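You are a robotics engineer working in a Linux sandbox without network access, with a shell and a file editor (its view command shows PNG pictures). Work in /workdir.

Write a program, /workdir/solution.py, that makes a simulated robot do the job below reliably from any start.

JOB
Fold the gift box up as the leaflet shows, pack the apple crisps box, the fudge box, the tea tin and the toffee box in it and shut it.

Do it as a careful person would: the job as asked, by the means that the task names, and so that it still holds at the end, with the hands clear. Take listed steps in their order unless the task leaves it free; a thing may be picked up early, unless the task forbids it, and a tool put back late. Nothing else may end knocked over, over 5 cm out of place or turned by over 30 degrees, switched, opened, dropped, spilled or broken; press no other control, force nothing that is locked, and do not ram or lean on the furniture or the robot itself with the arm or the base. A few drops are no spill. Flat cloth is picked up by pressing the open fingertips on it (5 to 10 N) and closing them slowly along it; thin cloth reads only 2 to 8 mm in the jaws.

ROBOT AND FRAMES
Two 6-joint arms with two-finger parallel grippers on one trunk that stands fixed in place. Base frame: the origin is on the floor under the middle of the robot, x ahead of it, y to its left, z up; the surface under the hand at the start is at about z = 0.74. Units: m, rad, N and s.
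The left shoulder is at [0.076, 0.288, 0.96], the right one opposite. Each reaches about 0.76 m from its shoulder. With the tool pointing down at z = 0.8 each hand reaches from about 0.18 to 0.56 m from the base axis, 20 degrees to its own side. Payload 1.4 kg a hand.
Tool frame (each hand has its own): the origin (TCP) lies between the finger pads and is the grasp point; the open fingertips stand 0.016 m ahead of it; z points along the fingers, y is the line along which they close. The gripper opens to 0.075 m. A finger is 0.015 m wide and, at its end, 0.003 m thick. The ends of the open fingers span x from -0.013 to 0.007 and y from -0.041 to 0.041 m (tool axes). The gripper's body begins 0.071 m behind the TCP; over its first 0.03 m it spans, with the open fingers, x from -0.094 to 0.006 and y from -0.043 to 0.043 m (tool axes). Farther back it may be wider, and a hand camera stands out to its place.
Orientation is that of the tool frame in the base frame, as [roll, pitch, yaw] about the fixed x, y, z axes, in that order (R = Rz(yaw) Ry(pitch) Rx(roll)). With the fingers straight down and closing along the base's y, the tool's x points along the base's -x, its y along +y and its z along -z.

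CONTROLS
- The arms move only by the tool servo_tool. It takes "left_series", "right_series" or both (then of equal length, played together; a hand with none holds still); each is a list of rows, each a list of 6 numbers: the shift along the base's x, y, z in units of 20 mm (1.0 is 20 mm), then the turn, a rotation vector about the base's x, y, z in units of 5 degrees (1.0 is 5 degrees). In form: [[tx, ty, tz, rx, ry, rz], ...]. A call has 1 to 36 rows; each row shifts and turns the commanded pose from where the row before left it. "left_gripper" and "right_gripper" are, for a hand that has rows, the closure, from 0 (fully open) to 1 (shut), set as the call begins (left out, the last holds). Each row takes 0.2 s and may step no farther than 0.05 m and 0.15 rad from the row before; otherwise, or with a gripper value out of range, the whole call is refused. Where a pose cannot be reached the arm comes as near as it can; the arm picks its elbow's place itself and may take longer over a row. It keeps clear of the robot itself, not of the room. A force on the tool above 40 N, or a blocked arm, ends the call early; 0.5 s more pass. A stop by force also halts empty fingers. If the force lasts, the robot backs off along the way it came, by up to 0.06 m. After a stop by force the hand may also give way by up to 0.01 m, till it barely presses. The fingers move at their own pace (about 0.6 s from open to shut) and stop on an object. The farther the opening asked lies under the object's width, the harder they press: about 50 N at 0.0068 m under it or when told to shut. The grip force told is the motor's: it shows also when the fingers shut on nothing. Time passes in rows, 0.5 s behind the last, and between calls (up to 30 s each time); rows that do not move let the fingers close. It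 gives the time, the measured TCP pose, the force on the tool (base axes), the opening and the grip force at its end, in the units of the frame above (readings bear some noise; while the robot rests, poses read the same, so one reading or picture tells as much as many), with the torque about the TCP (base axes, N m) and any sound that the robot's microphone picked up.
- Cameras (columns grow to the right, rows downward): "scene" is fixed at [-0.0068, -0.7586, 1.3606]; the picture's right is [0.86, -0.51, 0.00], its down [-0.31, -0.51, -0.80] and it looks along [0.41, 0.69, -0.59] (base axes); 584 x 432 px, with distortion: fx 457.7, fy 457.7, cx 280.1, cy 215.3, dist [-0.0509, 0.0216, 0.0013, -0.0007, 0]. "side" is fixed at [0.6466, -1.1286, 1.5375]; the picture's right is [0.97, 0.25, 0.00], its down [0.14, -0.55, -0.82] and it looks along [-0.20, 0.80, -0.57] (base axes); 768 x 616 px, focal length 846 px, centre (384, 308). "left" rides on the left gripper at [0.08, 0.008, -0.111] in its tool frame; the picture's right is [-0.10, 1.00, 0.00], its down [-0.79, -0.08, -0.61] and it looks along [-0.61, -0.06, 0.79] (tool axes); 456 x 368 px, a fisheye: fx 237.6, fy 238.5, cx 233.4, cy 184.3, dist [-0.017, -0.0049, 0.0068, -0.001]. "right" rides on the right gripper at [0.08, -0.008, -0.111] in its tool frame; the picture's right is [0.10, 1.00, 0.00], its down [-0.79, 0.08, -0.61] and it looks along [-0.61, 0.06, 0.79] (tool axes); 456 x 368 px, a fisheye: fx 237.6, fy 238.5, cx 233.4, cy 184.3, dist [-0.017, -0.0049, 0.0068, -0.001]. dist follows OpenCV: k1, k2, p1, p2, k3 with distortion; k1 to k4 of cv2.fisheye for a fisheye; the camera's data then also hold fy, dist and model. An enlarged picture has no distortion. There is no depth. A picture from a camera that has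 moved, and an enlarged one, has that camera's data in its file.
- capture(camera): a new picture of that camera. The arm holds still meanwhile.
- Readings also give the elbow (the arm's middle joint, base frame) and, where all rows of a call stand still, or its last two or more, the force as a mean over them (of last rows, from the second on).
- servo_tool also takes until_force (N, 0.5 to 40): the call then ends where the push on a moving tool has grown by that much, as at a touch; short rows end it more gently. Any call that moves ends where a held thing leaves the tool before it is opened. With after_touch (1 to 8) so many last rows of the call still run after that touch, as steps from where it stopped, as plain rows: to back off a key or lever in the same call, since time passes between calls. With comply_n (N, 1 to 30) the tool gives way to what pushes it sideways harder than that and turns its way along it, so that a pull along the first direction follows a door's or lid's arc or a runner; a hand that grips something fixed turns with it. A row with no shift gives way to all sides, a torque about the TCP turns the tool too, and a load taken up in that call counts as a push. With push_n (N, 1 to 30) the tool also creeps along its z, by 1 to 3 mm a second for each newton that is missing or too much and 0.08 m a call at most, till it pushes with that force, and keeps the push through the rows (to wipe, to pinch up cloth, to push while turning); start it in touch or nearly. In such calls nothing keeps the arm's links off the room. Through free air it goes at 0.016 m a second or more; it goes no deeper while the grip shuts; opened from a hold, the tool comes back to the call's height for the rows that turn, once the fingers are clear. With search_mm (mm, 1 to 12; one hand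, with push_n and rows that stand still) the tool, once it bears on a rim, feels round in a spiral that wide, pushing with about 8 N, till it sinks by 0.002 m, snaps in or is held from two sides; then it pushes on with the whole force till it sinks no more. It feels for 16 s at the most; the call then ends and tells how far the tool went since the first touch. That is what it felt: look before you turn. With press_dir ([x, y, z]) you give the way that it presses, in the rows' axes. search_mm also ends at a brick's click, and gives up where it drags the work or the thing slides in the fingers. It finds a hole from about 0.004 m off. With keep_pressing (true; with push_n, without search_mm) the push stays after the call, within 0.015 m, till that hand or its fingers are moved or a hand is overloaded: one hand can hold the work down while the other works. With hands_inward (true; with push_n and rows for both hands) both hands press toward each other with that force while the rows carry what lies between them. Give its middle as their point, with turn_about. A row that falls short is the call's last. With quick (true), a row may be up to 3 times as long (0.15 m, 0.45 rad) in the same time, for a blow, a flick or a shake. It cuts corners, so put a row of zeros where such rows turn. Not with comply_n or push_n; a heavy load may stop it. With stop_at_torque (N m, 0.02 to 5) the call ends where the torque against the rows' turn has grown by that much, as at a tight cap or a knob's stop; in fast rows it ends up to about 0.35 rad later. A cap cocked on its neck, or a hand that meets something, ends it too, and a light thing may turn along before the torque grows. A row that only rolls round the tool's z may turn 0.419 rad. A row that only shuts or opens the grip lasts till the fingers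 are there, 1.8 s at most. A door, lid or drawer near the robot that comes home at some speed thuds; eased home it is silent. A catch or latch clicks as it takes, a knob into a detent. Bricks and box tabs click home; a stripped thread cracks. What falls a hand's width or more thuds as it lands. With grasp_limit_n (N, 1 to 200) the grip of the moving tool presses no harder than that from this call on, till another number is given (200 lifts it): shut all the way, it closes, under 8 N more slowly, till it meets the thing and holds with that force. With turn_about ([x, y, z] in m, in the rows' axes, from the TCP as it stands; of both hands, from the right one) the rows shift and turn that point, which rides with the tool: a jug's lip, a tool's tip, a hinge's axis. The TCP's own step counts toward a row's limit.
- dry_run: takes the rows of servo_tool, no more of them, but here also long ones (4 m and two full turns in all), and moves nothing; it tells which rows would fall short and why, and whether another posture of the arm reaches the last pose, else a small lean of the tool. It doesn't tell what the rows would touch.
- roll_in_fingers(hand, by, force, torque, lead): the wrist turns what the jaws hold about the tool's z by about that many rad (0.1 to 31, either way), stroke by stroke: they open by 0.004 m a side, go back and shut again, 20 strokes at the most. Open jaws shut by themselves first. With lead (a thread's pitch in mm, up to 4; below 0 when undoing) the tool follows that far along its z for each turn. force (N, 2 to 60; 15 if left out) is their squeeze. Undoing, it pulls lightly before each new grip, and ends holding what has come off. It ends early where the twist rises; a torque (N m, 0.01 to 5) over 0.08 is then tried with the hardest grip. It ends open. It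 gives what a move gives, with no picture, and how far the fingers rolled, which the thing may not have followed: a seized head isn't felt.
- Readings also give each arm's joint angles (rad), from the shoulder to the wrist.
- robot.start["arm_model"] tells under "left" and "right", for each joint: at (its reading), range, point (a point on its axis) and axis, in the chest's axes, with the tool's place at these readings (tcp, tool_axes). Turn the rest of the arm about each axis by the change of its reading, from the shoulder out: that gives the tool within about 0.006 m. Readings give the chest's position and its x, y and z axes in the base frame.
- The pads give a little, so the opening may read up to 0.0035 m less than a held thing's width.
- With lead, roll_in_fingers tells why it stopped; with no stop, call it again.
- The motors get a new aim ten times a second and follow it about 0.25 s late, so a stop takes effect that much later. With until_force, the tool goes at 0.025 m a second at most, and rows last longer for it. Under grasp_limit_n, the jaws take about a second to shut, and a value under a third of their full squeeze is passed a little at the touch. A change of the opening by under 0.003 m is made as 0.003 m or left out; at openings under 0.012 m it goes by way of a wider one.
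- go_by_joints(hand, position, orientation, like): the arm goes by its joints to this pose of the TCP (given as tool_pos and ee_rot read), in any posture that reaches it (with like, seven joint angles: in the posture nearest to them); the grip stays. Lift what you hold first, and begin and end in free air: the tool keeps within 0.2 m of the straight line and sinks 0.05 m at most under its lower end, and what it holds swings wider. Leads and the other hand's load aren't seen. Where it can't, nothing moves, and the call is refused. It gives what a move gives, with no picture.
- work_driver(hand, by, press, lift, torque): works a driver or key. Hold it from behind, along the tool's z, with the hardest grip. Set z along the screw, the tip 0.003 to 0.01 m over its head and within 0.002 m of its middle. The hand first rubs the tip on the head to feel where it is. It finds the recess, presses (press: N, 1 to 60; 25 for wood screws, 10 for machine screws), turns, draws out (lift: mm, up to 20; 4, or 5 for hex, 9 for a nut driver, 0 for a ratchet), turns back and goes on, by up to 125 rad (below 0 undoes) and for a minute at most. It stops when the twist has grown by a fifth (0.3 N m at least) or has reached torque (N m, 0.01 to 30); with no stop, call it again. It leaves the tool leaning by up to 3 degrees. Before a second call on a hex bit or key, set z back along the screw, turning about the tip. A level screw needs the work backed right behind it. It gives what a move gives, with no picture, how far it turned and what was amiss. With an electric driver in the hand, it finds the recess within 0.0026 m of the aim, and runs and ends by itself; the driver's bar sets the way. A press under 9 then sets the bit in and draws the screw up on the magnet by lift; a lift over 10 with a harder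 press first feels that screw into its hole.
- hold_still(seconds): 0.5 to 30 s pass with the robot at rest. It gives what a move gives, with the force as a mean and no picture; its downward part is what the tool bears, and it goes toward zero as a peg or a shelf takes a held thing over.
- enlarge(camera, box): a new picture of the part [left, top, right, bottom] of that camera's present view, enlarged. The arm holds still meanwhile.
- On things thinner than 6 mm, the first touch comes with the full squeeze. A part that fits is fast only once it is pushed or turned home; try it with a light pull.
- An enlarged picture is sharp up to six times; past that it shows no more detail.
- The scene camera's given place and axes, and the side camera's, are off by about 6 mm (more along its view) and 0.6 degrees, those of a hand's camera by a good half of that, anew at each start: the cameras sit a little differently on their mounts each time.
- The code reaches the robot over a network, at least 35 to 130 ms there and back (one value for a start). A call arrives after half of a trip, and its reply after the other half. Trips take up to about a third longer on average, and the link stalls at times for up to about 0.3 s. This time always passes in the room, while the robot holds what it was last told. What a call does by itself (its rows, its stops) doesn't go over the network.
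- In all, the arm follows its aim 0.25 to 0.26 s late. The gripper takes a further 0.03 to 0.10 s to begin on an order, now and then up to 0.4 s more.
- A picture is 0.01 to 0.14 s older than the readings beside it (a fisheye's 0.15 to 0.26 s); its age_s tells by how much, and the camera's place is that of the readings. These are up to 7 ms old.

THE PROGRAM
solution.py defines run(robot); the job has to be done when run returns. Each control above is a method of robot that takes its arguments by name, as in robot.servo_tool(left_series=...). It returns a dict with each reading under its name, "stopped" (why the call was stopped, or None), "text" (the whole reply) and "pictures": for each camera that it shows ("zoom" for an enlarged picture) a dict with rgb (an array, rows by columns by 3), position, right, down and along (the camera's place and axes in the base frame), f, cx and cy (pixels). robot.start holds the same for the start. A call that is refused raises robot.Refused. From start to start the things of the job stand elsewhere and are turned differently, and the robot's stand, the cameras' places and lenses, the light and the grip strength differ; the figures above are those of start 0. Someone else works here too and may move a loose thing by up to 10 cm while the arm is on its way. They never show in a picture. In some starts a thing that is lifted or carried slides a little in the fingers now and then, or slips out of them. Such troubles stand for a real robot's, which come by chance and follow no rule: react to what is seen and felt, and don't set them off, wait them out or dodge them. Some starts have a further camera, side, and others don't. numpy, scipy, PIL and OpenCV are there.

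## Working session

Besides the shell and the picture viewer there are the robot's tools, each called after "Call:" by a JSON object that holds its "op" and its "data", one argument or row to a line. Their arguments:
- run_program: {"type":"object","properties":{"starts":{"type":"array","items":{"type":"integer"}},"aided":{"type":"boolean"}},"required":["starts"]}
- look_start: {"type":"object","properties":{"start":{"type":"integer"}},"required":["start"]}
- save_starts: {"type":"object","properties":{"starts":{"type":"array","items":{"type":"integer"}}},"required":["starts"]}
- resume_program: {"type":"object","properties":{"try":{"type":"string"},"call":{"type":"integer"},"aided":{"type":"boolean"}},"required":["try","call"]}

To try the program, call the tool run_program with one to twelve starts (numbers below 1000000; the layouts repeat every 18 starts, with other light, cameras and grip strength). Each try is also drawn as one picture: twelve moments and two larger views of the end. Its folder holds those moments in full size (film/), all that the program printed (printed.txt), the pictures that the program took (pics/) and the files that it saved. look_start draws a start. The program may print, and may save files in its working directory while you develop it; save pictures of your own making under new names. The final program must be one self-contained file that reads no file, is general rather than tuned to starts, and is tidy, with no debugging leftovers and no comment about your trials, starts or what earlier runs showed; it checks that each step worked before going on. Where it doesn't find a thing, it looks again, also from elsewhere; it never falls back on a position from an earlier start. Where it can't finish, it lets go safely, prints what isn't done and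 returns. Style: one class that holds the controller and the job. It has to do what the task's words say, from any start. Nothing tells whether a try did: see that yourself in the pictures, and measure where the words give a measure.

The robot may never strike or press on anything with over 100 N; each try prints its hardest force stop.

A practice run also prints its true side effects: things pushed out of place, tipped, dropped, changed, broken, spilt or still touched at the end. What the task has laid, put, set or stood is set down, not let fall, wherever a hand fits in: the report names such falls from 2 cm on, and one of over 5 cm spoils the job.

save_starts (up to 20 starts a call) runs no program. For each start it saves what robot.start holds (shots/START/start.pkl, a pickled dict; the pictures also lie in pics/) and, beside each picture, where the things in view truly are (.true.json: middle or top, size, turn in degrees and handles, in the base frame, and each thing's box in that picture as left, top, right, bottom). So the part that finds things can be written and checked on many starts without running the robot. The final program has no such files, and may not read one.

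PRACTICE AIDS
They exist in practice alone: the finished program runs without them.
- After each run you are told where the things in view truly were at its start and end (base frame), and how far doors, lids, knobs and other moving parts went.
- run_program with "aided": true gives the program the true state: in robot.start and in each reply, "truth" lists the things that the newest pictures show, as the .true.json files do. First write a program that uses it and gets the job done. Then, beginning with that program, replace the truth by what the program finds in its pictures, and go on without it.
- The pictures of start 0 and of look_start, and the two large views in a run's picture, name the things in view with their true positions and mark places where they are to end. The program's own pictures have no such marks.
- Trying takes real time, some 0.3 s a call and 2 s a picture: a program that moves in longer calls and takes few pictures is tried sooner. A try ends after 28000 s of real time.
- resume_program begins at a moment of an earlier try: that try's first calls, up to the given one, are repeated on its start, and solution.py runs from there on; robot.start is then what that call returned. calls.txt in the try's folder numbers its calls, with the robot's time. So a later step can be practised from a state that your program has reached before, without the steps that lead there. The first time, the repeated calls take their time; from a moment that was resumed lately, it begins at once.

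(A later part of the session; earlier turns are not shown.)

View /tmp/m.jpg

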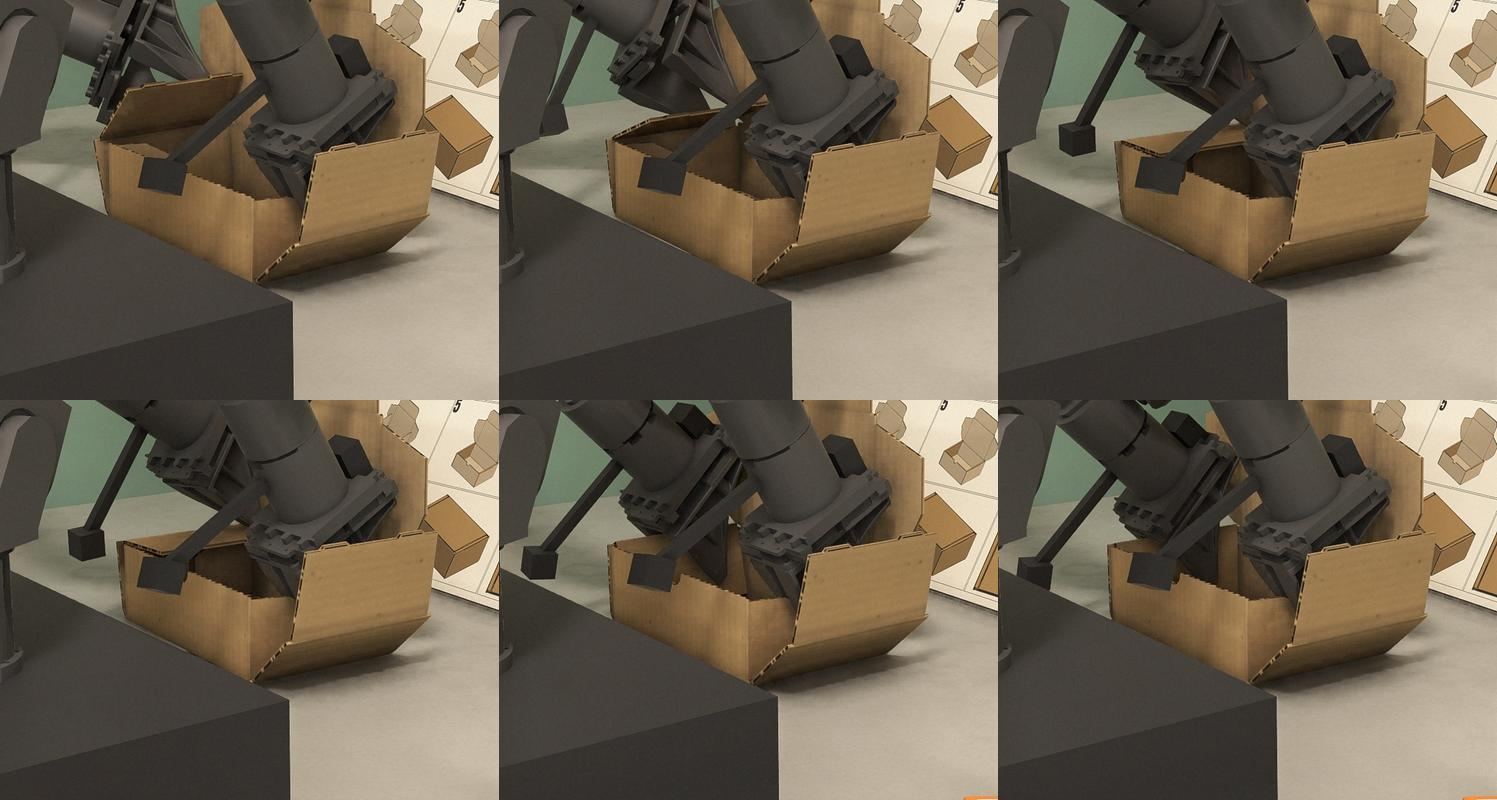

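```bash
cd /workdir; d=$(ls -d runs/078*); grep -n -A26 "def latch" $d/solution.py | cut -c1-220 | tail -32; grep -n -i -E "latch|click|press|op |pinch" $d/printed.txt | cut -c1-200 | tail -40
```

```text
671:    def latch(s,h):
672-        g=SIDE[h]; s.follow(OTHER[h]); palm=np.array([6,0,-67.]); R=tilt(0,back=-47); P=np.array([28,99.7*g,24.]); Q=P+R@(palm-MID)
673-        s.via(h,[s.pose(P-[0,7*g,0],R)]*2)
674-        s.via(h,[s.pose(P-[0,3*g,0],R)]+[s.pose(P,R)]*5,grip=1-8.4/75) or s.via(h,[s.pose(P,R)]*3,grip=1-8.4/75); s.L('shut',h)
675-        for f,z in((5,69),(9,68),(13,67),(16,66)):
676-            s.via(h,[s.push(h,[Q[0],Q[1],z],tilt(0,back=-47-max(0,f-10)*0.6),[1,0,-f],palm)]*3); t=s.r['text']; s.tell('palm',h,palm); s.L(f,h)
677-            if 'click' in t: break
678-        s.via(h,[s.pose(P,R)]*3); s.grip(h,0.6); s.L('open',h)
679-def run(robot,cal=CAL0):
680-    s=Job(robot,cal); s.resume(.383,-.047,7); s.anchor={}; s.follow('left'); s.funnel('right'); s.dump(); s.latch('right'); s.dump()
4:   op 0.0584 0.0 [ 0.383 -0.047  0.74 ]
6:   op 0.0584 0.0 [ 0.383 -0.047  0.74 ]
8:   op 0.0504 0.0 [ 0.383 -0.047  0.74 ]
10:   op 0.0452 0.2 [ 0.383 -0.047  0.74 ]
12:   op 0.0424 0.9 [ 0.383 -0.047  0.74 ]
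14:   op 0.0424 1.1 [ 0.3829 -0.0467  0.74  ]
16:   op 0.0396 0.5 [ 0.3829 -0.0467  0.74  ]
18:   op 0.0332 0.7 [ 0.3829 -0.0467  0.74  ]
20:   op 0.0212 30.0 [ 0.3829 -0.0467  0.74  ]
22:   op 0.0104 14.8 [ 0.3829 -0.0466  0.74  ]
23:TEXT 579.5 ['heard: click, click']
26:   op 0.0096 12.5 [ 0.3829 -0.0466  0.74  ]
28:   op 0.0296 0.2 [ 0.3829 -0.0466  0.74  ]
```

```bash
cd /workdir; for r in 071 072 073 076 077 078; do for d in runs/$r*; do echo "== $d"; grep -E "op 0|heard|iw=|palm" $d/printed.txt | cut -c1-150 | tail -$([ $r = 071 -o $r = 077 ] && echo 26 || echo 6); done; done 2>/dev/null | cut -c1-170; grep -n "servo_tool" runs/091_start5/calls.txt | sed -n '/^48[4-9]/p' | cut -c1-100; tail -3 runs/091_start5/calls.txt | cut -c1-200
```

```text
== runs/071_start0
487.7 light low=90 liw=110 lfe=90 rfe=91 lwt=70 rbe=91 | box [0.385, -0.054, 0.742] 5.0 0
   op 0.0092 5.7 [ 28.5 100.4  24.7]
palm l cmd [-41.1 106.5  60.4] is [-35.2 100.3  75. ] F [-2.8  1.4  7.3]
489.3 4 low=90 liw=106 lfe=90 rfe=91 lwt=74 rbe=92 | box [0.385, -0.055, 0.741] 4.0 0
   op 0.0092 5.9 [ 30.3 101.2  23.6]
TEXT 490.9 ['heard: click, click']
palm l cmd [-50.8 116.8  47.1] is [-34.7 101.1  71.6] F [-2.9 -0.3  9.6]
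490.9 9 low=90 liw=101 lfe=90 rfe=91 lwt=80 rbe=92 | box [0.385, -0.055, 0.741] 4.0 0
   op 0.0092 7.1 [ 31.1 101.9  20.8]
palm l cmd [-60.9 127.5  34.9] is [-34.6 101.6  68.7] F [-1.8  1.  13. ]
492.6 14 low=90 liw=100 lfe=90 rfe=91 lwt=80 rbe=92 | box [0.385, -0.055, 0.741] 4.0 0
   op 0.0096 7.1 [ 31.5 102.8  18.2]
palm l cmd [-67.4 138.3  26.8] is [-32.9 102.8  68.6] F [-2.3  0.9 15.9]
494.3 19 low=90 liw=100 lfe=90 rfe=91 lwt=80 rbe=92 bw=91 | box [0.385, -0.055, 0.741] 4.0 0
   op 0.0096 7.4 [ 29.6 104.2  13.7]
palm l cmd [-70.  146.9  22.8] is [-29.  103.9  68.8] F [-2.3  0.6 17.6]
495.8 23 low=90 liw=100 lfe=90 rfe=91 lwt=81 rbe=92 bw=91 | box [0.385, -0.055, 0.741] 4.0 0
   op 0.0096 7.0 [ 28.  105.4   8.2]
499.0 up low=90 liw=99 lfe=90 rfe=89 lwt=81 rbe=89 bw=91 | box [0.383, -0.051, 0.743] 7.0 2
   op 0.0096 7.7 [ 23.4 104.3  14.9]
500.7 open low=90 liw=98 lfe=90 rfe=89 lwt=81 rbe=89 bw=91 | box [0.383, -0.051, 0.743] 7.0 2
   op 0.0304 0.1 [ 25.2 101.1  17.8]
== runs/072_start0
481.1 26 liw=112 low=90 rfe=92 lfe=90 lwt=68 lbe=90 rbe=92 | box [0.386, -0.05, 0.741] 4.0 0
   op 0.0108 8.9 [ 24.3 105.1   5.4]
484.3 up liw=113 low=90 rfe=91 lfe=90 lwt=67 lbe=90 rbe=91 | box [0.383, -0.05, 0.742] 5.0 0
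   op 0.0092 3.7 [23.9 99.3 16.9]
486.0 open liw=105 low=89 rfe=91 lfe=90 lwt=59 lbe=90 rbe=91 | box [0.383, -0.05, 0.742] 5.0 0
   op 0.0304 0.4 [27.3 96.1 20.7]
== runs/073_start0
   op 0.0084 0.0 [ 0.3819 -0.0401  0.74  ]
palm r cmd [ -76.4 -116.9   34.6] is [ -22.8 -102.5   67.6] F [1.5 0.9 3. ]
551.6 16 liw=97 low=90 rfe=75 lwt=83 rbe=85 lfe=90 lbe=90 | box [0.386, -0.038, 0.741] 9.0 0
   op 0.0084 0.1 [ 0.3819 -0.0401  0.74  ]
555.8 open liw=97 low=90 rfe=74 lwt=83 rbe=86 lfe=90 bw=88 lbe=90 | box [0.386, -0.038, 0.741] 9.0 0
   op 0.0296 0.0 [ 0.3819 -0.0401  0.74  ]
== runs/076_start0
   op 0.0076 0.0 [ 0.3844 -0.0395  0.74  ]
palm r cmd [ -81.  -115.5   30.6] is [-35.8 -96.5  62.5] F [2.7 0.3 9.8]
574.3 16 liw=97 low=90 lfe=90 lwt=83 rfe=120 rbe=118 row=7 lbe=90 riw=18 rwt=156 | box [0.386, -0.04, 0.741] 9.0 0
   op 0.0076 0.4 [ 0.3844 -0.0395  0.74  ]
578.6 open liw=97 low=90 lfe=90 lwt=83 rfe=122 rbe=125 row=8 lbe=90 riw=16 rwt=156 | box [0.385, -0.04, 0.741] 9.0 0
   op 0.0304 0.0 [ 0.3844 -0.0395  0.74  ]
== runs/077_start0
565.5 90 liw=97 low=90 rwt=5 lfe=90 riw=-2 lwt=83 row=88 lbe=90 rfe=91 rbe=90 | box [0.389, -0.036, 0.742] 10.0 0
   op 0.042 0.4 [ 0.3836 -0.0463  0.74  ]
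567.2 f110 liw=97 low=90 rwt=4 lfe=90 riw=-3 lwt=83 row=90 lbe=90 rfe=91 rbe=91 | box [0.388, -0.036, 0.742] 10.0 0
   op 0.0396 0.0 [ 0.3858 -0.0379  0.74  ]
568.4 f130 liw=97 low=90 rwt=10 lfe=90 riw=-2 lwt=83 row=90 lbe=90 rfe=91 rbe=91 | box [0.389, -0.034, 0.742] 10.0 0
   op 0.0396 0.2 [ 0.3858 -0.0379  0.74  ]
569.7 f150 liw=97 low=90 rwt=16 lfe=90 lwt=83 row=90 lbe=90 rfe=91 rbe=91 | box [0.391, -0.032, 0.742] 11.0 0
   op 0.0328 0.1 [ 0.3858 -0.0379  0.74  ]
571.5 f162 liw=97 low=90 rwt=19 lfe=90 lwt=83 row=90 lbe=90 rfe=91 rbe=90 | box [0.394, -0.03, 0.742] 11.0 0
   op 0.026 0.1 [ 0.3858 -0.0379  0.74  ]
575.1 shut liw=97 low=90 rwt=95 lfe=90 riw=-3 lwt=84 row=15 lbe=90 rfe=91 rbe=90 | box [0.399, -0.019, 0.742] 13.0 0
   op 0.0096 18.9 [ 0.3884 -0.0328  0.74  ]
palm r cmd [ -38.8 -134.8   67.4] is [ -38.8 -134.8   67.4] F [-0.6 -8.8  7.2]
577.0 5 liw=98 low=90 rwt=95 lfe=90 riw=7 lwt=83 row=2 lbe=90 rfe=91 rbe=90 | box [0.398, -0.017, 0.744] 11.0 1
   op 0.008 0.2 [ 0.3884 -0.0328  0.74  ]
palm r cmd [ -58.1 -108.4   48.6] is [ -39.  -129.3   64.1] F [-1.2 -7.  11.8]
579.3 9 liw=98 low=90 rwt=103 lfe=90 lwt=83 lbe=90 rfe=91 rbe=90 | box [0.398, -0.017, 0.743] 12.0 1
   op 0.0096 7.2 [ 0.3884 -0.0328  0.74  ]
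palm r cmd [ -70.6 -113.2   38.2] is [ -40.6 -129.    62.3] F [-0.1 -6.9 15.1]
580.8 13 liw=98 low=90 rwt=104 lfe=90 lwt=83 lbe=90 rfe=91 rbe=90 | box [0.398, -0.017, 0.744] 12.0 1
   op 0.0096 9.4 [ 0.3884 -0.0328  0.74  ]
palm r cmd [ -80.6 -117.1   30. ] is [ -42.  -128.5   60.3] F [-1.7 -7.3 17.1]
582.3 16 liw=98 low=90 rwt=105 lfe=90 lwt=83 lbe=90 rfe=91 rbe=90 | box [0.398, -0.017, 0.744] 12.0 1
   op 0.01 9.6 [ 0.3884 -0.0328  0.74  ]
586.7 open liw=97 low=90 rwt=102 lfe=90 riw=2 lwt=83 row=7 lbe=90 rfe=103 rbe=90 | box [0.398, -0.013, 0.744] 11.0 1
   op 0.0284 3.1 [ 0.3884 -0.0328  0.74  ]
== runs/078_start0
TEXT 579.5 ['heard: click, click']
palm r cmd [ -46.3 -103.8   59.6] is [-43.9 -99.8  71.1] F [-7.8 -0.9 14.6]
579.5 5 liw=97 low=90 lfe=90 lwt=83 lbe=90 riw=99 rwt=81 rfe=90 row=90 rbe=90 | box [0.392, -0.041, 0.741] 11.0 0
   op 0.0096 12.5 [ 0.3829 -0.0466  0.74  ]
582.8 open liw=97 low=90 lfe=90 lwt=83 lbe=90 riw=98 rwt=81 rfe=90 fw=90 row=90 rbe=90 | box [0.392, -0.042, 0.742] 11.0 0
   op 0.0296 0.2 [ 0.3829 -0.0466  0.74  ]
484:484 829.6 s servo_tool
485:485 831.1 s servo_tool
487:487 833.0 s servo_tool
488:488 834.0 s servo_tool
489:489 835.7 s servo_tool
505 854.0 s enlarge
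506 855.9 s servo_tool
507 856.0 s enlarge
```

```bash
cd /workdir; ls dev | tr '\n' ' '
```

```text
24:0 find blank, calibrate, clear items. 1 back ears set 90 on table. 2 raise back wall by ear handle. 3 front wall overfold, front ears. 4 side walls roll over. 5 pack. 6 wings, flap, lid.
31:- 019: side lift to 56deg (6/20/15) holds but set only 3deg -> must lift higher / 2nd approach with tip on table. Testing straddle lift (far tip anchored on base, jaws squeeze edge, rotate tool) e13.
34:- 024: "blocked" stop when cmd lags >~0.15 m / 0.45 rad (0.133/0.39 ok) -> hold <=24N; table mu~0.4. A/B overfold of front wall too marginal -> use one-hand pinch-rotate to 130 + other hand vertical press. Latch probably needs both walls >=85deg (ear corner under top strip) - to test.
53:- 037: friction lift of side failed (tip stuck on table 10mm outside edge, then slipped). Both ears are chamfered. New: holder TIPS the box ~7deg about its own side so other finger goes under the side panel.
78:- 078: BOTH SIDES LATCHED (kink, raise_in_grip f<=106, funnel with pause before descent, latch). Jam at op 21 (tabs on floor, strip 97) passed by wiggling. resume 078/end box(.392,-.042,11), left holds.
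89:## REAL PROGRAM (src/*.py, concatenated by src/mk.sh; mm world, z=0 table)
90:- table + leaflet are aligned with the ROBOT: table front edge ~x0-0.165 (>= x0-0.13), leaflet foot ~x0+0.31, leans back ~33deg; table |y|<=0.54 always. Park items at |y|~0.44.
```

```bash
cd /workdir; cat src/p4_items.py; sed -n '/== survey/,$p' runs/090_start10/printed.txt | cut -c1-200 | head -30
```

```text
    # ---------------------------------------------------------------- the items

    def hand_for(self, name):
        place = np.r_[self.items[name][:2], 0]
        return 'left' if place[1] + self.local(place)[1] > 0 else 'right'

    def grasp(self, hand, name):
        """The most upright pose in reach that has the jaws round an item's long sides, and how awkward it is."""
        x, y, heading = self.items[name]
        inward = np.degrees(np.arctan2(y - SHOULDER[hand][1], x)) - 30 * SIDE[hand]
        options = itertools.product((0, 180), (0, -15, 15, -28, 28), range(-56, 57, 8), range(-36, 37, 9), (0, -16, 16))
        costs = {(flip + twist, back, left, along): abs(back) / 45 + (twist / 20) ** 2 + (left / 12) ** 2
                 + abs(along) / 20 + 0.05 * (1 - cos(heading + flip - inward))
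                 for flip, twist, back, left, along in options}
        for (twist, back, left, along), cost in sorted(costs.items(), key=lambda option: option[1]):
            tip = np.r_[[x, y] + arc(heading) * along, max(4, ITEMS[name][0][2] - 16 - 9 * min(cost, 1))]
            pose = tip, turn(Z, heading + twist) @ tilt(0, back, left)
            if (tip + HULL @ pose[1].T)[HULL[:, 2] < 0, 2].min() > 10 and self.room(hand, pose).min() > 0:
                return pose, cost
        raise RuntimeError('the %s is out of reach' % name)

    def pick(self, hand, name):
        """Close in on an item by sight, grip it and lift it. Returns the hand's pose in the item's frame."""
        near = False
        for _ in range(12):
            expected = self.items[name]
            self.approach(hand, backed(self.grasp(hand, name)[0], 45 if near else 120), FULL_GAP, height=45)
            misfit = self.sight(name, [self.look(hand)])
            if not near and misfit > 0.14:
                self.scout(name)
            if not (near and misfit < 0.08 and np.linalg.norm((self.items[name] - expected)[:2]) < 15):
                near = misfit < 0.1
                continue
            pose, awkward = self.grasp(hand, name)
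            self.move(hand, [backed(pose, 35)] * 2)
            self.settle(hand, pose)
            self.grip(hand, 0, rows=7, squeeze=ITEM_SQUEEZE)
            if self.holds(hand, name) and self.sight(name, [self.look(hand)]) < 0.14:
                tip, tool = self.pose(hand)
                heading = turn(Z, self.items[name][2])
                offset = heading.T @ (tip - np.r_[self.items[name][:2], 0])
                if abs(offset[0]) < (32 if awkward > 0.8 else 14) and offset[2] < pose[0][2] + 10:
                    self.travel(hand, backed(pose, -45 / pose[1][2, 2]))
                    return offset * [1, 0, 1], heading.T @ tool
            self.grip(hand, FULL_GAP)
            self.move(hand, [backed(pose, 60)])
            near = False
        raise RuntimeError('the %s could not be picked up' % name)

    def holds(self, hand, name):
        return -5 < self.gap(hand) - ITEMS[name][0][1] < 13

    def park(self, name):
        """Set an item down at the side, clear of the folding and easy to take again."""
        for _ in range(4):
            hand = self.hand_for(name)
            if abs(self.items[name][1]) > 420 and self.grasp(hand, name)[1] < 0.3:
                return
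            offset, tool = self.pick(hand, name)
            rim = self.placed(self.frames(self.box, self.folds), RIM_HALF, RIM)[:, :2]
            others = np.array([place[:2] for other, place in self.items.items() if other != name])
            options = []
            for x in np.arange(max(300, self.first_place[0] - 60), 521, 15):
                for y, heading in itertools.product((445, 475), (-55, -30, 0, 125, 150, 180)):
                    place = np.array([x, y * SIDE[hand], heading * SIDE[hand]])
                    pose = np.r_[place[:2], 0] + turn(Z, place[2]) @ offset, turn(Z, place[2]) @ tool
                    space = min(np.linalg.norm(rim - place[:2], axis=1).min() + 30,
                                np.linalg.norm(others - place[:2], axis=1).min(), 105)
                    strain = max(0, -self.room(hand, pose).min())
                    options.append((x / 50 + y / 100 - space + 300 * strain + cos(2 * heading), place, pose))
            _, place, pose = min(options, key=lambda option: option[0])
            self.travel(hand, shifted(pose, Z * 45))
            if self.holds(hand, name):
                self.move(hand, [shifted(pose, Z * 10), shifted(pose, -Z), shifted(pose, -Z)])
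                self.grip(hand, FULL_GAP)
                self.items[name] = place
            self.travel(hand, backed(self.aim(hand), 110), gap=FULL_GAP)
            if self.sight(name, [self.look(hand)]) > 0.1:
                self.scout(name)
        self.require(abs(self.items[name][1]) > 400, 'the %s could not be set aside' % name)

    def clear_table(self):
        for hand, side in SIDE.items():
            names = [name for name in ITEMS if self.hand_for(name) == hand]
            for name in sorted(names, key=lambda name: np.linalg.norm(self.items[name][:2] - [400, 450 * side])):
                self.park(name)
            self.rest(hand)
== survey  call 81  t=128
  [84] sight apple crisps box misfit 0.021 [632. 342.  83.] true [0.632, 0.336, 0.755] 84.0 0 gaps 75.0 75.0
  [87] sight apple crisps box misfit 0.015 [631. 342.  83.] true [0.632, 0.336, 0.755] 84.0 0 gaps 75.0 75.0
  [93] sight apple crisps box misfit 0.034 [631. 338.  67.] true [0.633, 0.332, 0.757] 68.0 5 gaps 43.5 75.0
  [101] sight apple crisps box misfit 0.017 [389. 446. 125.] true [0.393, 0.438, 0.755] -54.0 0 gaps 74.7 75.0
  [104] sight fudge box misfit 0.019 [502. 211. 170.] true [0.504, 0.205, 0.753] -9.0 0 gaps 74.7 75.0
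  [107] sight fudge box misfit 0.012 [502. 212. 170.] true [0.504, 0.205, 0.753] -9.0 0 gaps 74.7 75.0
  [113] sight fudge box misfit 0.020 [501. 212. 170.] true [0.504, 0.206, 0.753] -9.0 0 gaps 40.8 75.0
  [120] sight fudge box misfit 0.017 [493. 473. 126.] true [0.495, 0.465, 0.753] 126.0 0 gaps 75.0 75.0
  [125] sight tea tin misfit 0.035 [ 449. -413.  146.] true [0.453, -0.414, 0.756] 147.0 0 gaps 75.0 75.0
  [128] sight tea tin misfit 0.034 [ 449. -413.  147.] true [0.453, -0.414, 0.756] 147.0 0 gaps 75.0 75.0
  [134] sight tea tin misfit 0.041 [ 448. -412.  -32.] true [0.453, -0.414, 0.756] 147.0 0 gaps 75.0 43.8
  [141] sight tea tin misfit 0.031 [ 388. -444.   53.] true [0.393, -0.445, 0.756] -126.0 0 gaps 75.0 74.7
  [145] sight toffee box misfit 0.104 [ 737. -489.  140.] true [0.737, -0.493, 0.752] -46.0 0 gaps 75.0 74.7
  [148] sight toffee box misfit 0.016 [ 740. -496.  134.] true [0.737, -0.493, 0.752] -46.0 0 gaps 75.0 74.7
  [151] sight toffee box misfit 0.026 [ 812. -549.  130.] true [0.803, -0.545, 0.752] -48.0 0 gaps 75.0 74.7

    self.park(name)
    ~~~~~~~~~^^^^^^
  File "solution.py", line 772, in park
    offset, tool = self.pick(hand, name)
                   ~~~~~~~~~^^^^^^^^^^^^
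  File "solution.py", line 740, in pick
    self.approach(hand, backed(self.grasp(hand, name)[0], 45 if near else 120), FULL_GAP, height=45)
                               ~~~~~~~~~~^^^^^^^^^^^^
  File "solution.py", line 733, in grasp
    raise RuntimeError('the %s is out of reach' % name)
RuntimeError: the toffee box is out of reach

  [152] failed:  | err 0 0 0.0 tilt 0 gaps 75.0 74.7
```

```bash
cd /workdir; cat src/p7_pack.py; sed -n '/== roll_sides/,$p' runs/090_start1/printed.txt | sed -E 's/(l|r)(be|fe|ow|iw|wt)=[0-9]+ ?//g' | cut -c1-170
```

```text
    # ---------------------------------------------------------------- packing

    def over_box(self, hand):
        """A pose from which the hand's camera looks into the box."""
        return self.at([-35, 60 * SIDE[hand], 135], tilt(-90 * SIDE[hand], -10))

    def beside_box(self, hand):
        return shifted(self.over_box(hand), self.axes() @ Y * 250 * SIDE[hand])

    def share_seen(self, view, name, centre):
        """How much of the picture round a point of the box has an item's colour."""
        points = centre + np.mgrid[-24:25:3, -36:37:3, 0:1].reshape(3, -1).T
        pixels = self.project(view, self.eye(view), points @ self.axes().T + self.world([0, 0, 0]))
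        return self.sample(np.float32(self.coloured(view, name)), pixels).mean()

    def stow(self, hand, name, u, v, lean):
        """Take an item and set it down in the box, its length along v. Returns whether it got there."""
        side, (_, width, height) = SIDE[hand], ITEMS[name][0]
        offset, tool = self.pick(hand, name)
        heading = turn(Y, lean) @ turn(Z, -90 * side * np.sign(-tool[0, 0]))

        def pose(lift, ahead=0, across=v):
            base = np.array([u - ahead, across, CARD + width / 2 * abs(sin(lean)) + lift])
            return self.at(base + heading @ offset, heading @ tool)

        self.travel(hand, pose(45, u + 30, 300 * side))
        if self.holds(hand, name):
            self.travel(hand, pose(75, u + 30, 200 * side), pose(75, max(0, u - 20)))
        if not self.holds(hand, name):
            return False
        self.settle(hand, pose(66, max(0, u - 27)))
        self.move(hand, [pose(35, max(0, u - 32)), pose(10), pose(-1), pose(-1)], step=12)
        #D self.peek('set down'); self.tell('down', hand)
        self.require((self.pose(hand)[0] - pose(0)[0])[2] < 14, 'the %s did not go into the box' % name)
        self.grip(hand, width + 7)
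        self.move(hand, [backed(self.aim(hand), 95)], step=20)
        return True

    def pack_items(self):
        """Two rows of two. The row by the lid comes first, with the hand leant away from the lid."""
        taken = []
        for hand in SIDE:
            self.approach(hand, self.beside_box(hand), FULL_GAP, height=100)
        self.travel('left', self.over_box('left'))
        self.locate('left')
        self.travel('left', self.beside_box('left'))
        for index, name in enumerate(ITEMS):
            u, lean = (35, -18) if index < 2 else (-21, -5)
            for _ in range(4):
                hand = self.hand_for(name)
                near = SIDE[hand] if index % 2 == 0 else -np.sign(taken[-1])
                v = near * (45 if near == SIDE[hand] else 33)
                stowed = self.stow(hand, name, u, v, lean)
                self.travel(hand, self.over_box(hand), gap=FULL_GAP)
                self.locate(hand)
                seen = self.share_seen(self.look(hand), name, np.array([u, v, ITEMS[name][0][2]]))
                #D print('  seen', name, seen); self.peek('packed')
                self.travel(hand, self.beside_box(hand))
                if stowed or seen > 0.1:
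                    break
                self.scout(name)
            else:
                raise RuntimeError('the %s could not be packed' % name)
            taken.append(v)

    # ---------------------------------------------------------------- the lid

    def wing_pose(self, hand, wing, lid=0, away=(0, 0, 0)):
        """The jaws round the hand's own wing, with the wing and the lid folded so far."""
        crease = LID_CREASE + Y * 92.5 * SIDE[hand]
        pose = self.at(crease + [-44, 0, 83] + np.multiply(away, [1, SIDE[hand], 1]), tilt(0, -26))
        return self.hinged(self.hinged(pose, crease, Z * SIDE[hand], wing - 90), LID_CREASE, -Y, lid)

    def fold_wings(self):
        """Both hands fold the wings in and bring the lid down by them till they dip into the box."""
        for hand in SIDE:
            for _ in range(3):
                self.travel(hand, self.beside_box(hand), gap=FULL_GAP)
                self.travel(hand, backed(self.wing_pose(hand, 0), 90))
                self.locate(hand, loose=['lid'])
                pose = self.wing_pose(hand, 0, self.folds['lid'] + self.folds['back'] - 90)
                self.move(hand, [backed(pose, 50)] * 2, 40, step=25)
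                self.settle(hand, pose)
                if 1.3 < self.grip(hand, 0, rows=4, squeeze=200) < 5:
                    break
                self.move(hand, [pose, pose, backed(pose, 90)], 40)
            else:
                raise RuntimeError('a wing was missed')
        origin, ways = self.box, {hand: [] for hand in SIDE}
        for share in np.linspace(0, 1, 17):
            self.box = origin + (np.array([435, 0, 0]) - origin) * share
            for hand, way in ways.items():
                way.append(self.wing_pose(hand, 94 * share))
        for hand, way in ways.items():
            way += way[-1:] + [self.loaded(hand, self.wing_pose(hand, 94, lid), -Z * 2, -Y * 0.15)
                               for lid in (*range(4, 51, 4), 51, 51)]
        self.require(self.play(ways) and min(map(self.gap, SIDE)) > 1.3, 'the wings could not be folded')
        self.folds.update({'lid': 50, ('wing', 1): 90, ('wing', -1): 90})
        #D self.peek('wings')

    def leave_wing(self, hand):
        self.move(hand, [self.wing_pose(hand, 92, 51)] * 3, 10)
        self.move(hand, [self.wing_pose(hand, 92, 51, away) for away in
                         ((0, 0, 14), (-2, 0, 27), (-2, 0, 27), (-2, 30, 28), (0, 70, 28))])

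    def on_lid(self, lid, flap):
        """Two points of the box's frame at one distance from the flap's crease: on the flap and on the lid."""
        def along(angle):
            return Z * cos(angle) - X * sin(angle)

        crease = LID_CREASE + [0, -55, 2.5] + LID_LENGTH * along(lid)
        return (crease + 36 * along(lid + flap) + 1.5 * along(lid + flap - 90),
                crease - 36 * along(lid) + 1.5 * along(lid - 90))

    def tuck_flap(self):
        """The right hand folds the flap between its fingertips, while the left keeps the lid from sinking."""
        def tool(lean):
            return turn(Y, -lean) @ tilt(90, 0, -22)

        def one(lid, flap, force):
            return self.press('right', self.on_lid(lid, flap)[0], tool(2), -Z * force, fingertip(tool(2), -X, 64))

        def both(lid, flap, force):
            return self.press('right', sum(self.on_lid(lid, flap)) / 2, tool(lid + flap / 2 - 90), -Z * force)

        def rear(lid, lean, gap, force):
            return self.press('right', self.on_lid(lid, 0)[1], tool(lean), -Z * force, fingertip(tool(lean), X, gap))

        def prop(out, force=0):
            return self.abreast('left', [86, 63] + out * arc(36), 54, 0, (0, -force), u=-49, back=-18)

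        self.leave_wing('right')
        self.move('right', [shifted(self.aim('right'), [0, -20, 60])], step=30)
        above = shifted(one(54, 0, 0), Z * 40)
        self.travel('right', shifted(above, -Y * 125), gap=FULL_GAP)
        self.locate('right', loose=['lid'])
        above = shifted(one(54, 0, 0), Z * 40)
        self.travel('right', above, gap=64)
        self.move('right', [one(49, 0, 1.5)] * 2, step=12)
        self.leave_wing('left')
        self.move('left', [prop(70)] * 2, 0, step=25)
        self.move('left', [prop(20), prop(0), prop(0), prop(0, 10), prop(0, 10)], step=12)
        #D self.peek('propped')
        self.move('right', [one(54, flap, 5) for flap in (0, 15, 30, 45, 60, 60)], step=12)
        for flap in (72, 86, 100, 112, 121):
            self.move('right', [both(54, flap, 7)] * 3, np.linalg.norm(np.subtract(*self.on_lid(54, flap))), step=12)
        #D self.peek('flap')
        self.move('right', [both(54, flap, 3)] * 2)
        self.move('left', [prop(0), prop(70)], step=20)
        self.move('right', [both(lid, flap, 4) for lid in (60, 60, 66, 66, 72, 72)], step=8)
        #D self.peek('carried')
        self.move('right', [rear(73, 25, 40, 4)])
        self.move('right', [rear(75, 10, 60, 4)] * 2, 60)
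        self.move('right', [rear(lid, 10, 60, 4) for lid in (80, 85, 90)] + [rear(90, 10, 60, 10)] * 3)
        self.move('right', [rear(90, 10, 60, 0), shifted(rear(90, 10, 60, 0), Z * 80)], step=20)
        self.folds.update(lid=88, flap=88)
        #D self.peek('shut')

    def shut_lid(self):
        self.fold_wings()
        self.tuck_flap()
        self.rest('left', height=110)
        for _ in range(3):
            self.approach('right', self.at([0, -190, 110], tilt(90, -5, -25)), FULL_GAP, height=110)
            self.locate('right', loose=['lid'])
            if self.folds['lid'] > 85:
                return self.rest('right', height=110)
            self.hold('right', [-35, -10, LID_CREASE[2] + 1.5], tilt(0, -15), (0, 0, -14), look=False)
            self.unhold('right')
        raise RuntimeError('the lid did not stay shut')
== roll_sides  call 626  t=972
  [631] fit l n 198 415 -4 -6.4 moved 0 0 -1.0  | err -1.8 -0.5 -0.2 fw=90 bw=89
  [635] sight apple crisps box misfit 0.019 [301. 448. 125.] true [0.3, 0.449, 0.755] -54.0 0 gaps 74.5 74.6
  [638] sight apple crisps box misfit 0.012 [301. 497. 127.] true [0.299, 0.499, 0.755] -54.0 0 gaps 74.5 74.6
  [641] sight apple crisps box misfit 0.016 [301. 498. 126.] true [0.299, 0.499, 0.755] -54.0 0 gaps 74.5 74.6
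  [647] sight apple crisps box misfit 0.014 [301. 497. 125.] true [0.299, 0.499, 0.755] -54.0 0 gaps 42.6 74.6
  [654] set down: bw=89 fw=90 | err -2 -1 -0.2 tilt 0 gaps 42.6 74.6
    down l tip [27.9 44.1 21.5] F [ 3.1 -3.7  2.1] gap 42.6
  [659] fit l n 162 416 -2 -6.1 moved 1 2 0.2  | err -4.1 -2.0 -0.4 fw=90 bw=89
  seen apple crisps box 0.21285784
  [662] packed: fw=90 bw=89 | err -4 -2 -0.4 tilt 0 gaps 74.5 74.6
  [666] sight fudge box misfit 0.014 [406. 476. 125.] true [0.404, 0.479, 0.753] -55.0 0 gaps 74.5 74.6
  [669] sight fudge box misfit 0.013 [406. 476. 124.] true [0.404, 0.479, 0.753] -55.0 0 gaps 74.5 74.6
  [675] sight fudge box misfit 0.014 [407. 475. 125.] true [0.404, 0.479, 0.753] -55.0 0 gaps 41.6 74.6
  [681] set down: bw=89 fw=90 | err -4 -2 -0.4 tilt 0 gaps 41.6 74.6
    down l tip [ 25.3 -35.1  26.3] F [ 0.  -1.3  6.4] gap 41.6
  [686] fit l n 183 414 -3 -6.5 moved -1 -1 -0.4  | err -2.6 -2.2 -0.0 fw=90 bw=89
  seen fudge box 0.22451104
  [689] packed: fw=90 bw=89 | err -3 -2 -0.0 tilt 0 gaps 74.6 74.6
  [693] sight tea tin misfit 0.037 [ 297. -448.  137.] true [0.298, -0.438, 0.756] 138.0 0 gaps 74.6 74.6
  [696] sight tea tin misfit 0.043 [ 297. -448.  137.] true [0.298, -0.438, 0.756] 138.0 0 gaps 74.6 74.6
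  [701] sight tea tin misfit 0.121 [ 295. -444.  142.] true [0.297, -0.439, 0.756] 137.0 0 gaps 74.6 43.8
  [707] set down: fw=90 bw=89 | err -4 -2 -0.0 tilt 0 gaps 74.6 43.8
    down r tip [-21.9 -40.7  23.7] F [0.8 0.5 1.2] gap 43.8
  [712] fit r n 190 408 -6 -6.1 moved -6 -2 0.4  | err -0.2 0.4 -1.4 fw=89 bw=90
  seen tea tin 0.2508918
  [715] packed: fw=89 bw=90 | err -0 0 -1.4 tilt 0 gaps 74.6 74.8
  [719] sight toffee box misfit 0.012 [ 399. -450.   54.] true [0.399, -0.442, 0.752] -125.0 0 gaps 74.6 74.8
  [722] sight toffee box misfit 0.010 [ 398. -450.   55.] true [0.399, -0.442, 0.752] -125.0 0 gaps 74.6 74.8
  [728] sight toffee box misfit 0.015 [ 397. -449.   55.] true [0.397, -0.441, 0.752] -125.0 0 gaps 74.6 39.5
  [735] set down: fw=89 bw=90 | err -0 0 -1.4 tilt 0 gaps 74.6 39.5
    down r tip [-18.2  37.1  16.5] F [ 0.2 -0.2  0.9] gap 39.5
  [740] fit r n 195 406 -6 -4.8 moved -2 0 1.3  | err -0.9 1.3 -0.8 fw=89 bw=90
  seen toffee box 0.36035162
  [743] packed: fw=89 bw=90 | err -1 1 -0.8 tilt 0 gaps 74.6 74.5
== pack_items  call 744  t=1143
  [748] fit l n 472 412 -9 -4.3 moved 7 -4 0.5 lid=1(0) | err -7.7 5.0 -1.2 
  [756] fit r n 450 406 -2 -5.2 moved -7 7 -0.9 lid=1(0) | err -1.1 -2.2 -1.3 bw=90
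  [761] wings: llw=91 rlw=95 | err -2 1 1.5 tilt 0 gaps 2.1 2.0
  [767] fit r n 268 431 3 1.7 moved -4 3 1.7 lid=51(0) | err 1.5 -0.3 -0.3 llw=91 fw=90 lid=50 tf=-6 bw=91
  [774] propped: llw=88 rlw=88 lid=48 fw=90 | err 2 -1 -1.3 tilt 0 gaps 0.0 64.0
  [781] flap: llw=88 rlw=88 tf=118 lid=54 | err 2 -1 -1.3 tilt 0 gaps 0.0 36.8
  [785] carried: rlw=89 tf=115 lid=76 fw=89 | err 2 -1 -1.3 tilt 0 gaps 0.0 36.8
  [790] shut: llw=89 lid=91 rlw=89 | err 2 -1 -1.3 tilt 0 gaps 0.0 60.3
  [794] fit r n 434 433 4 1.4 moved 2 1 -0.3 lid=87(0) | err 1.0 -2.5 -1.0 rlw=89 lid=91 bw=91 tf=89 fw=89
== shut_lid  call 795  t=1230
```

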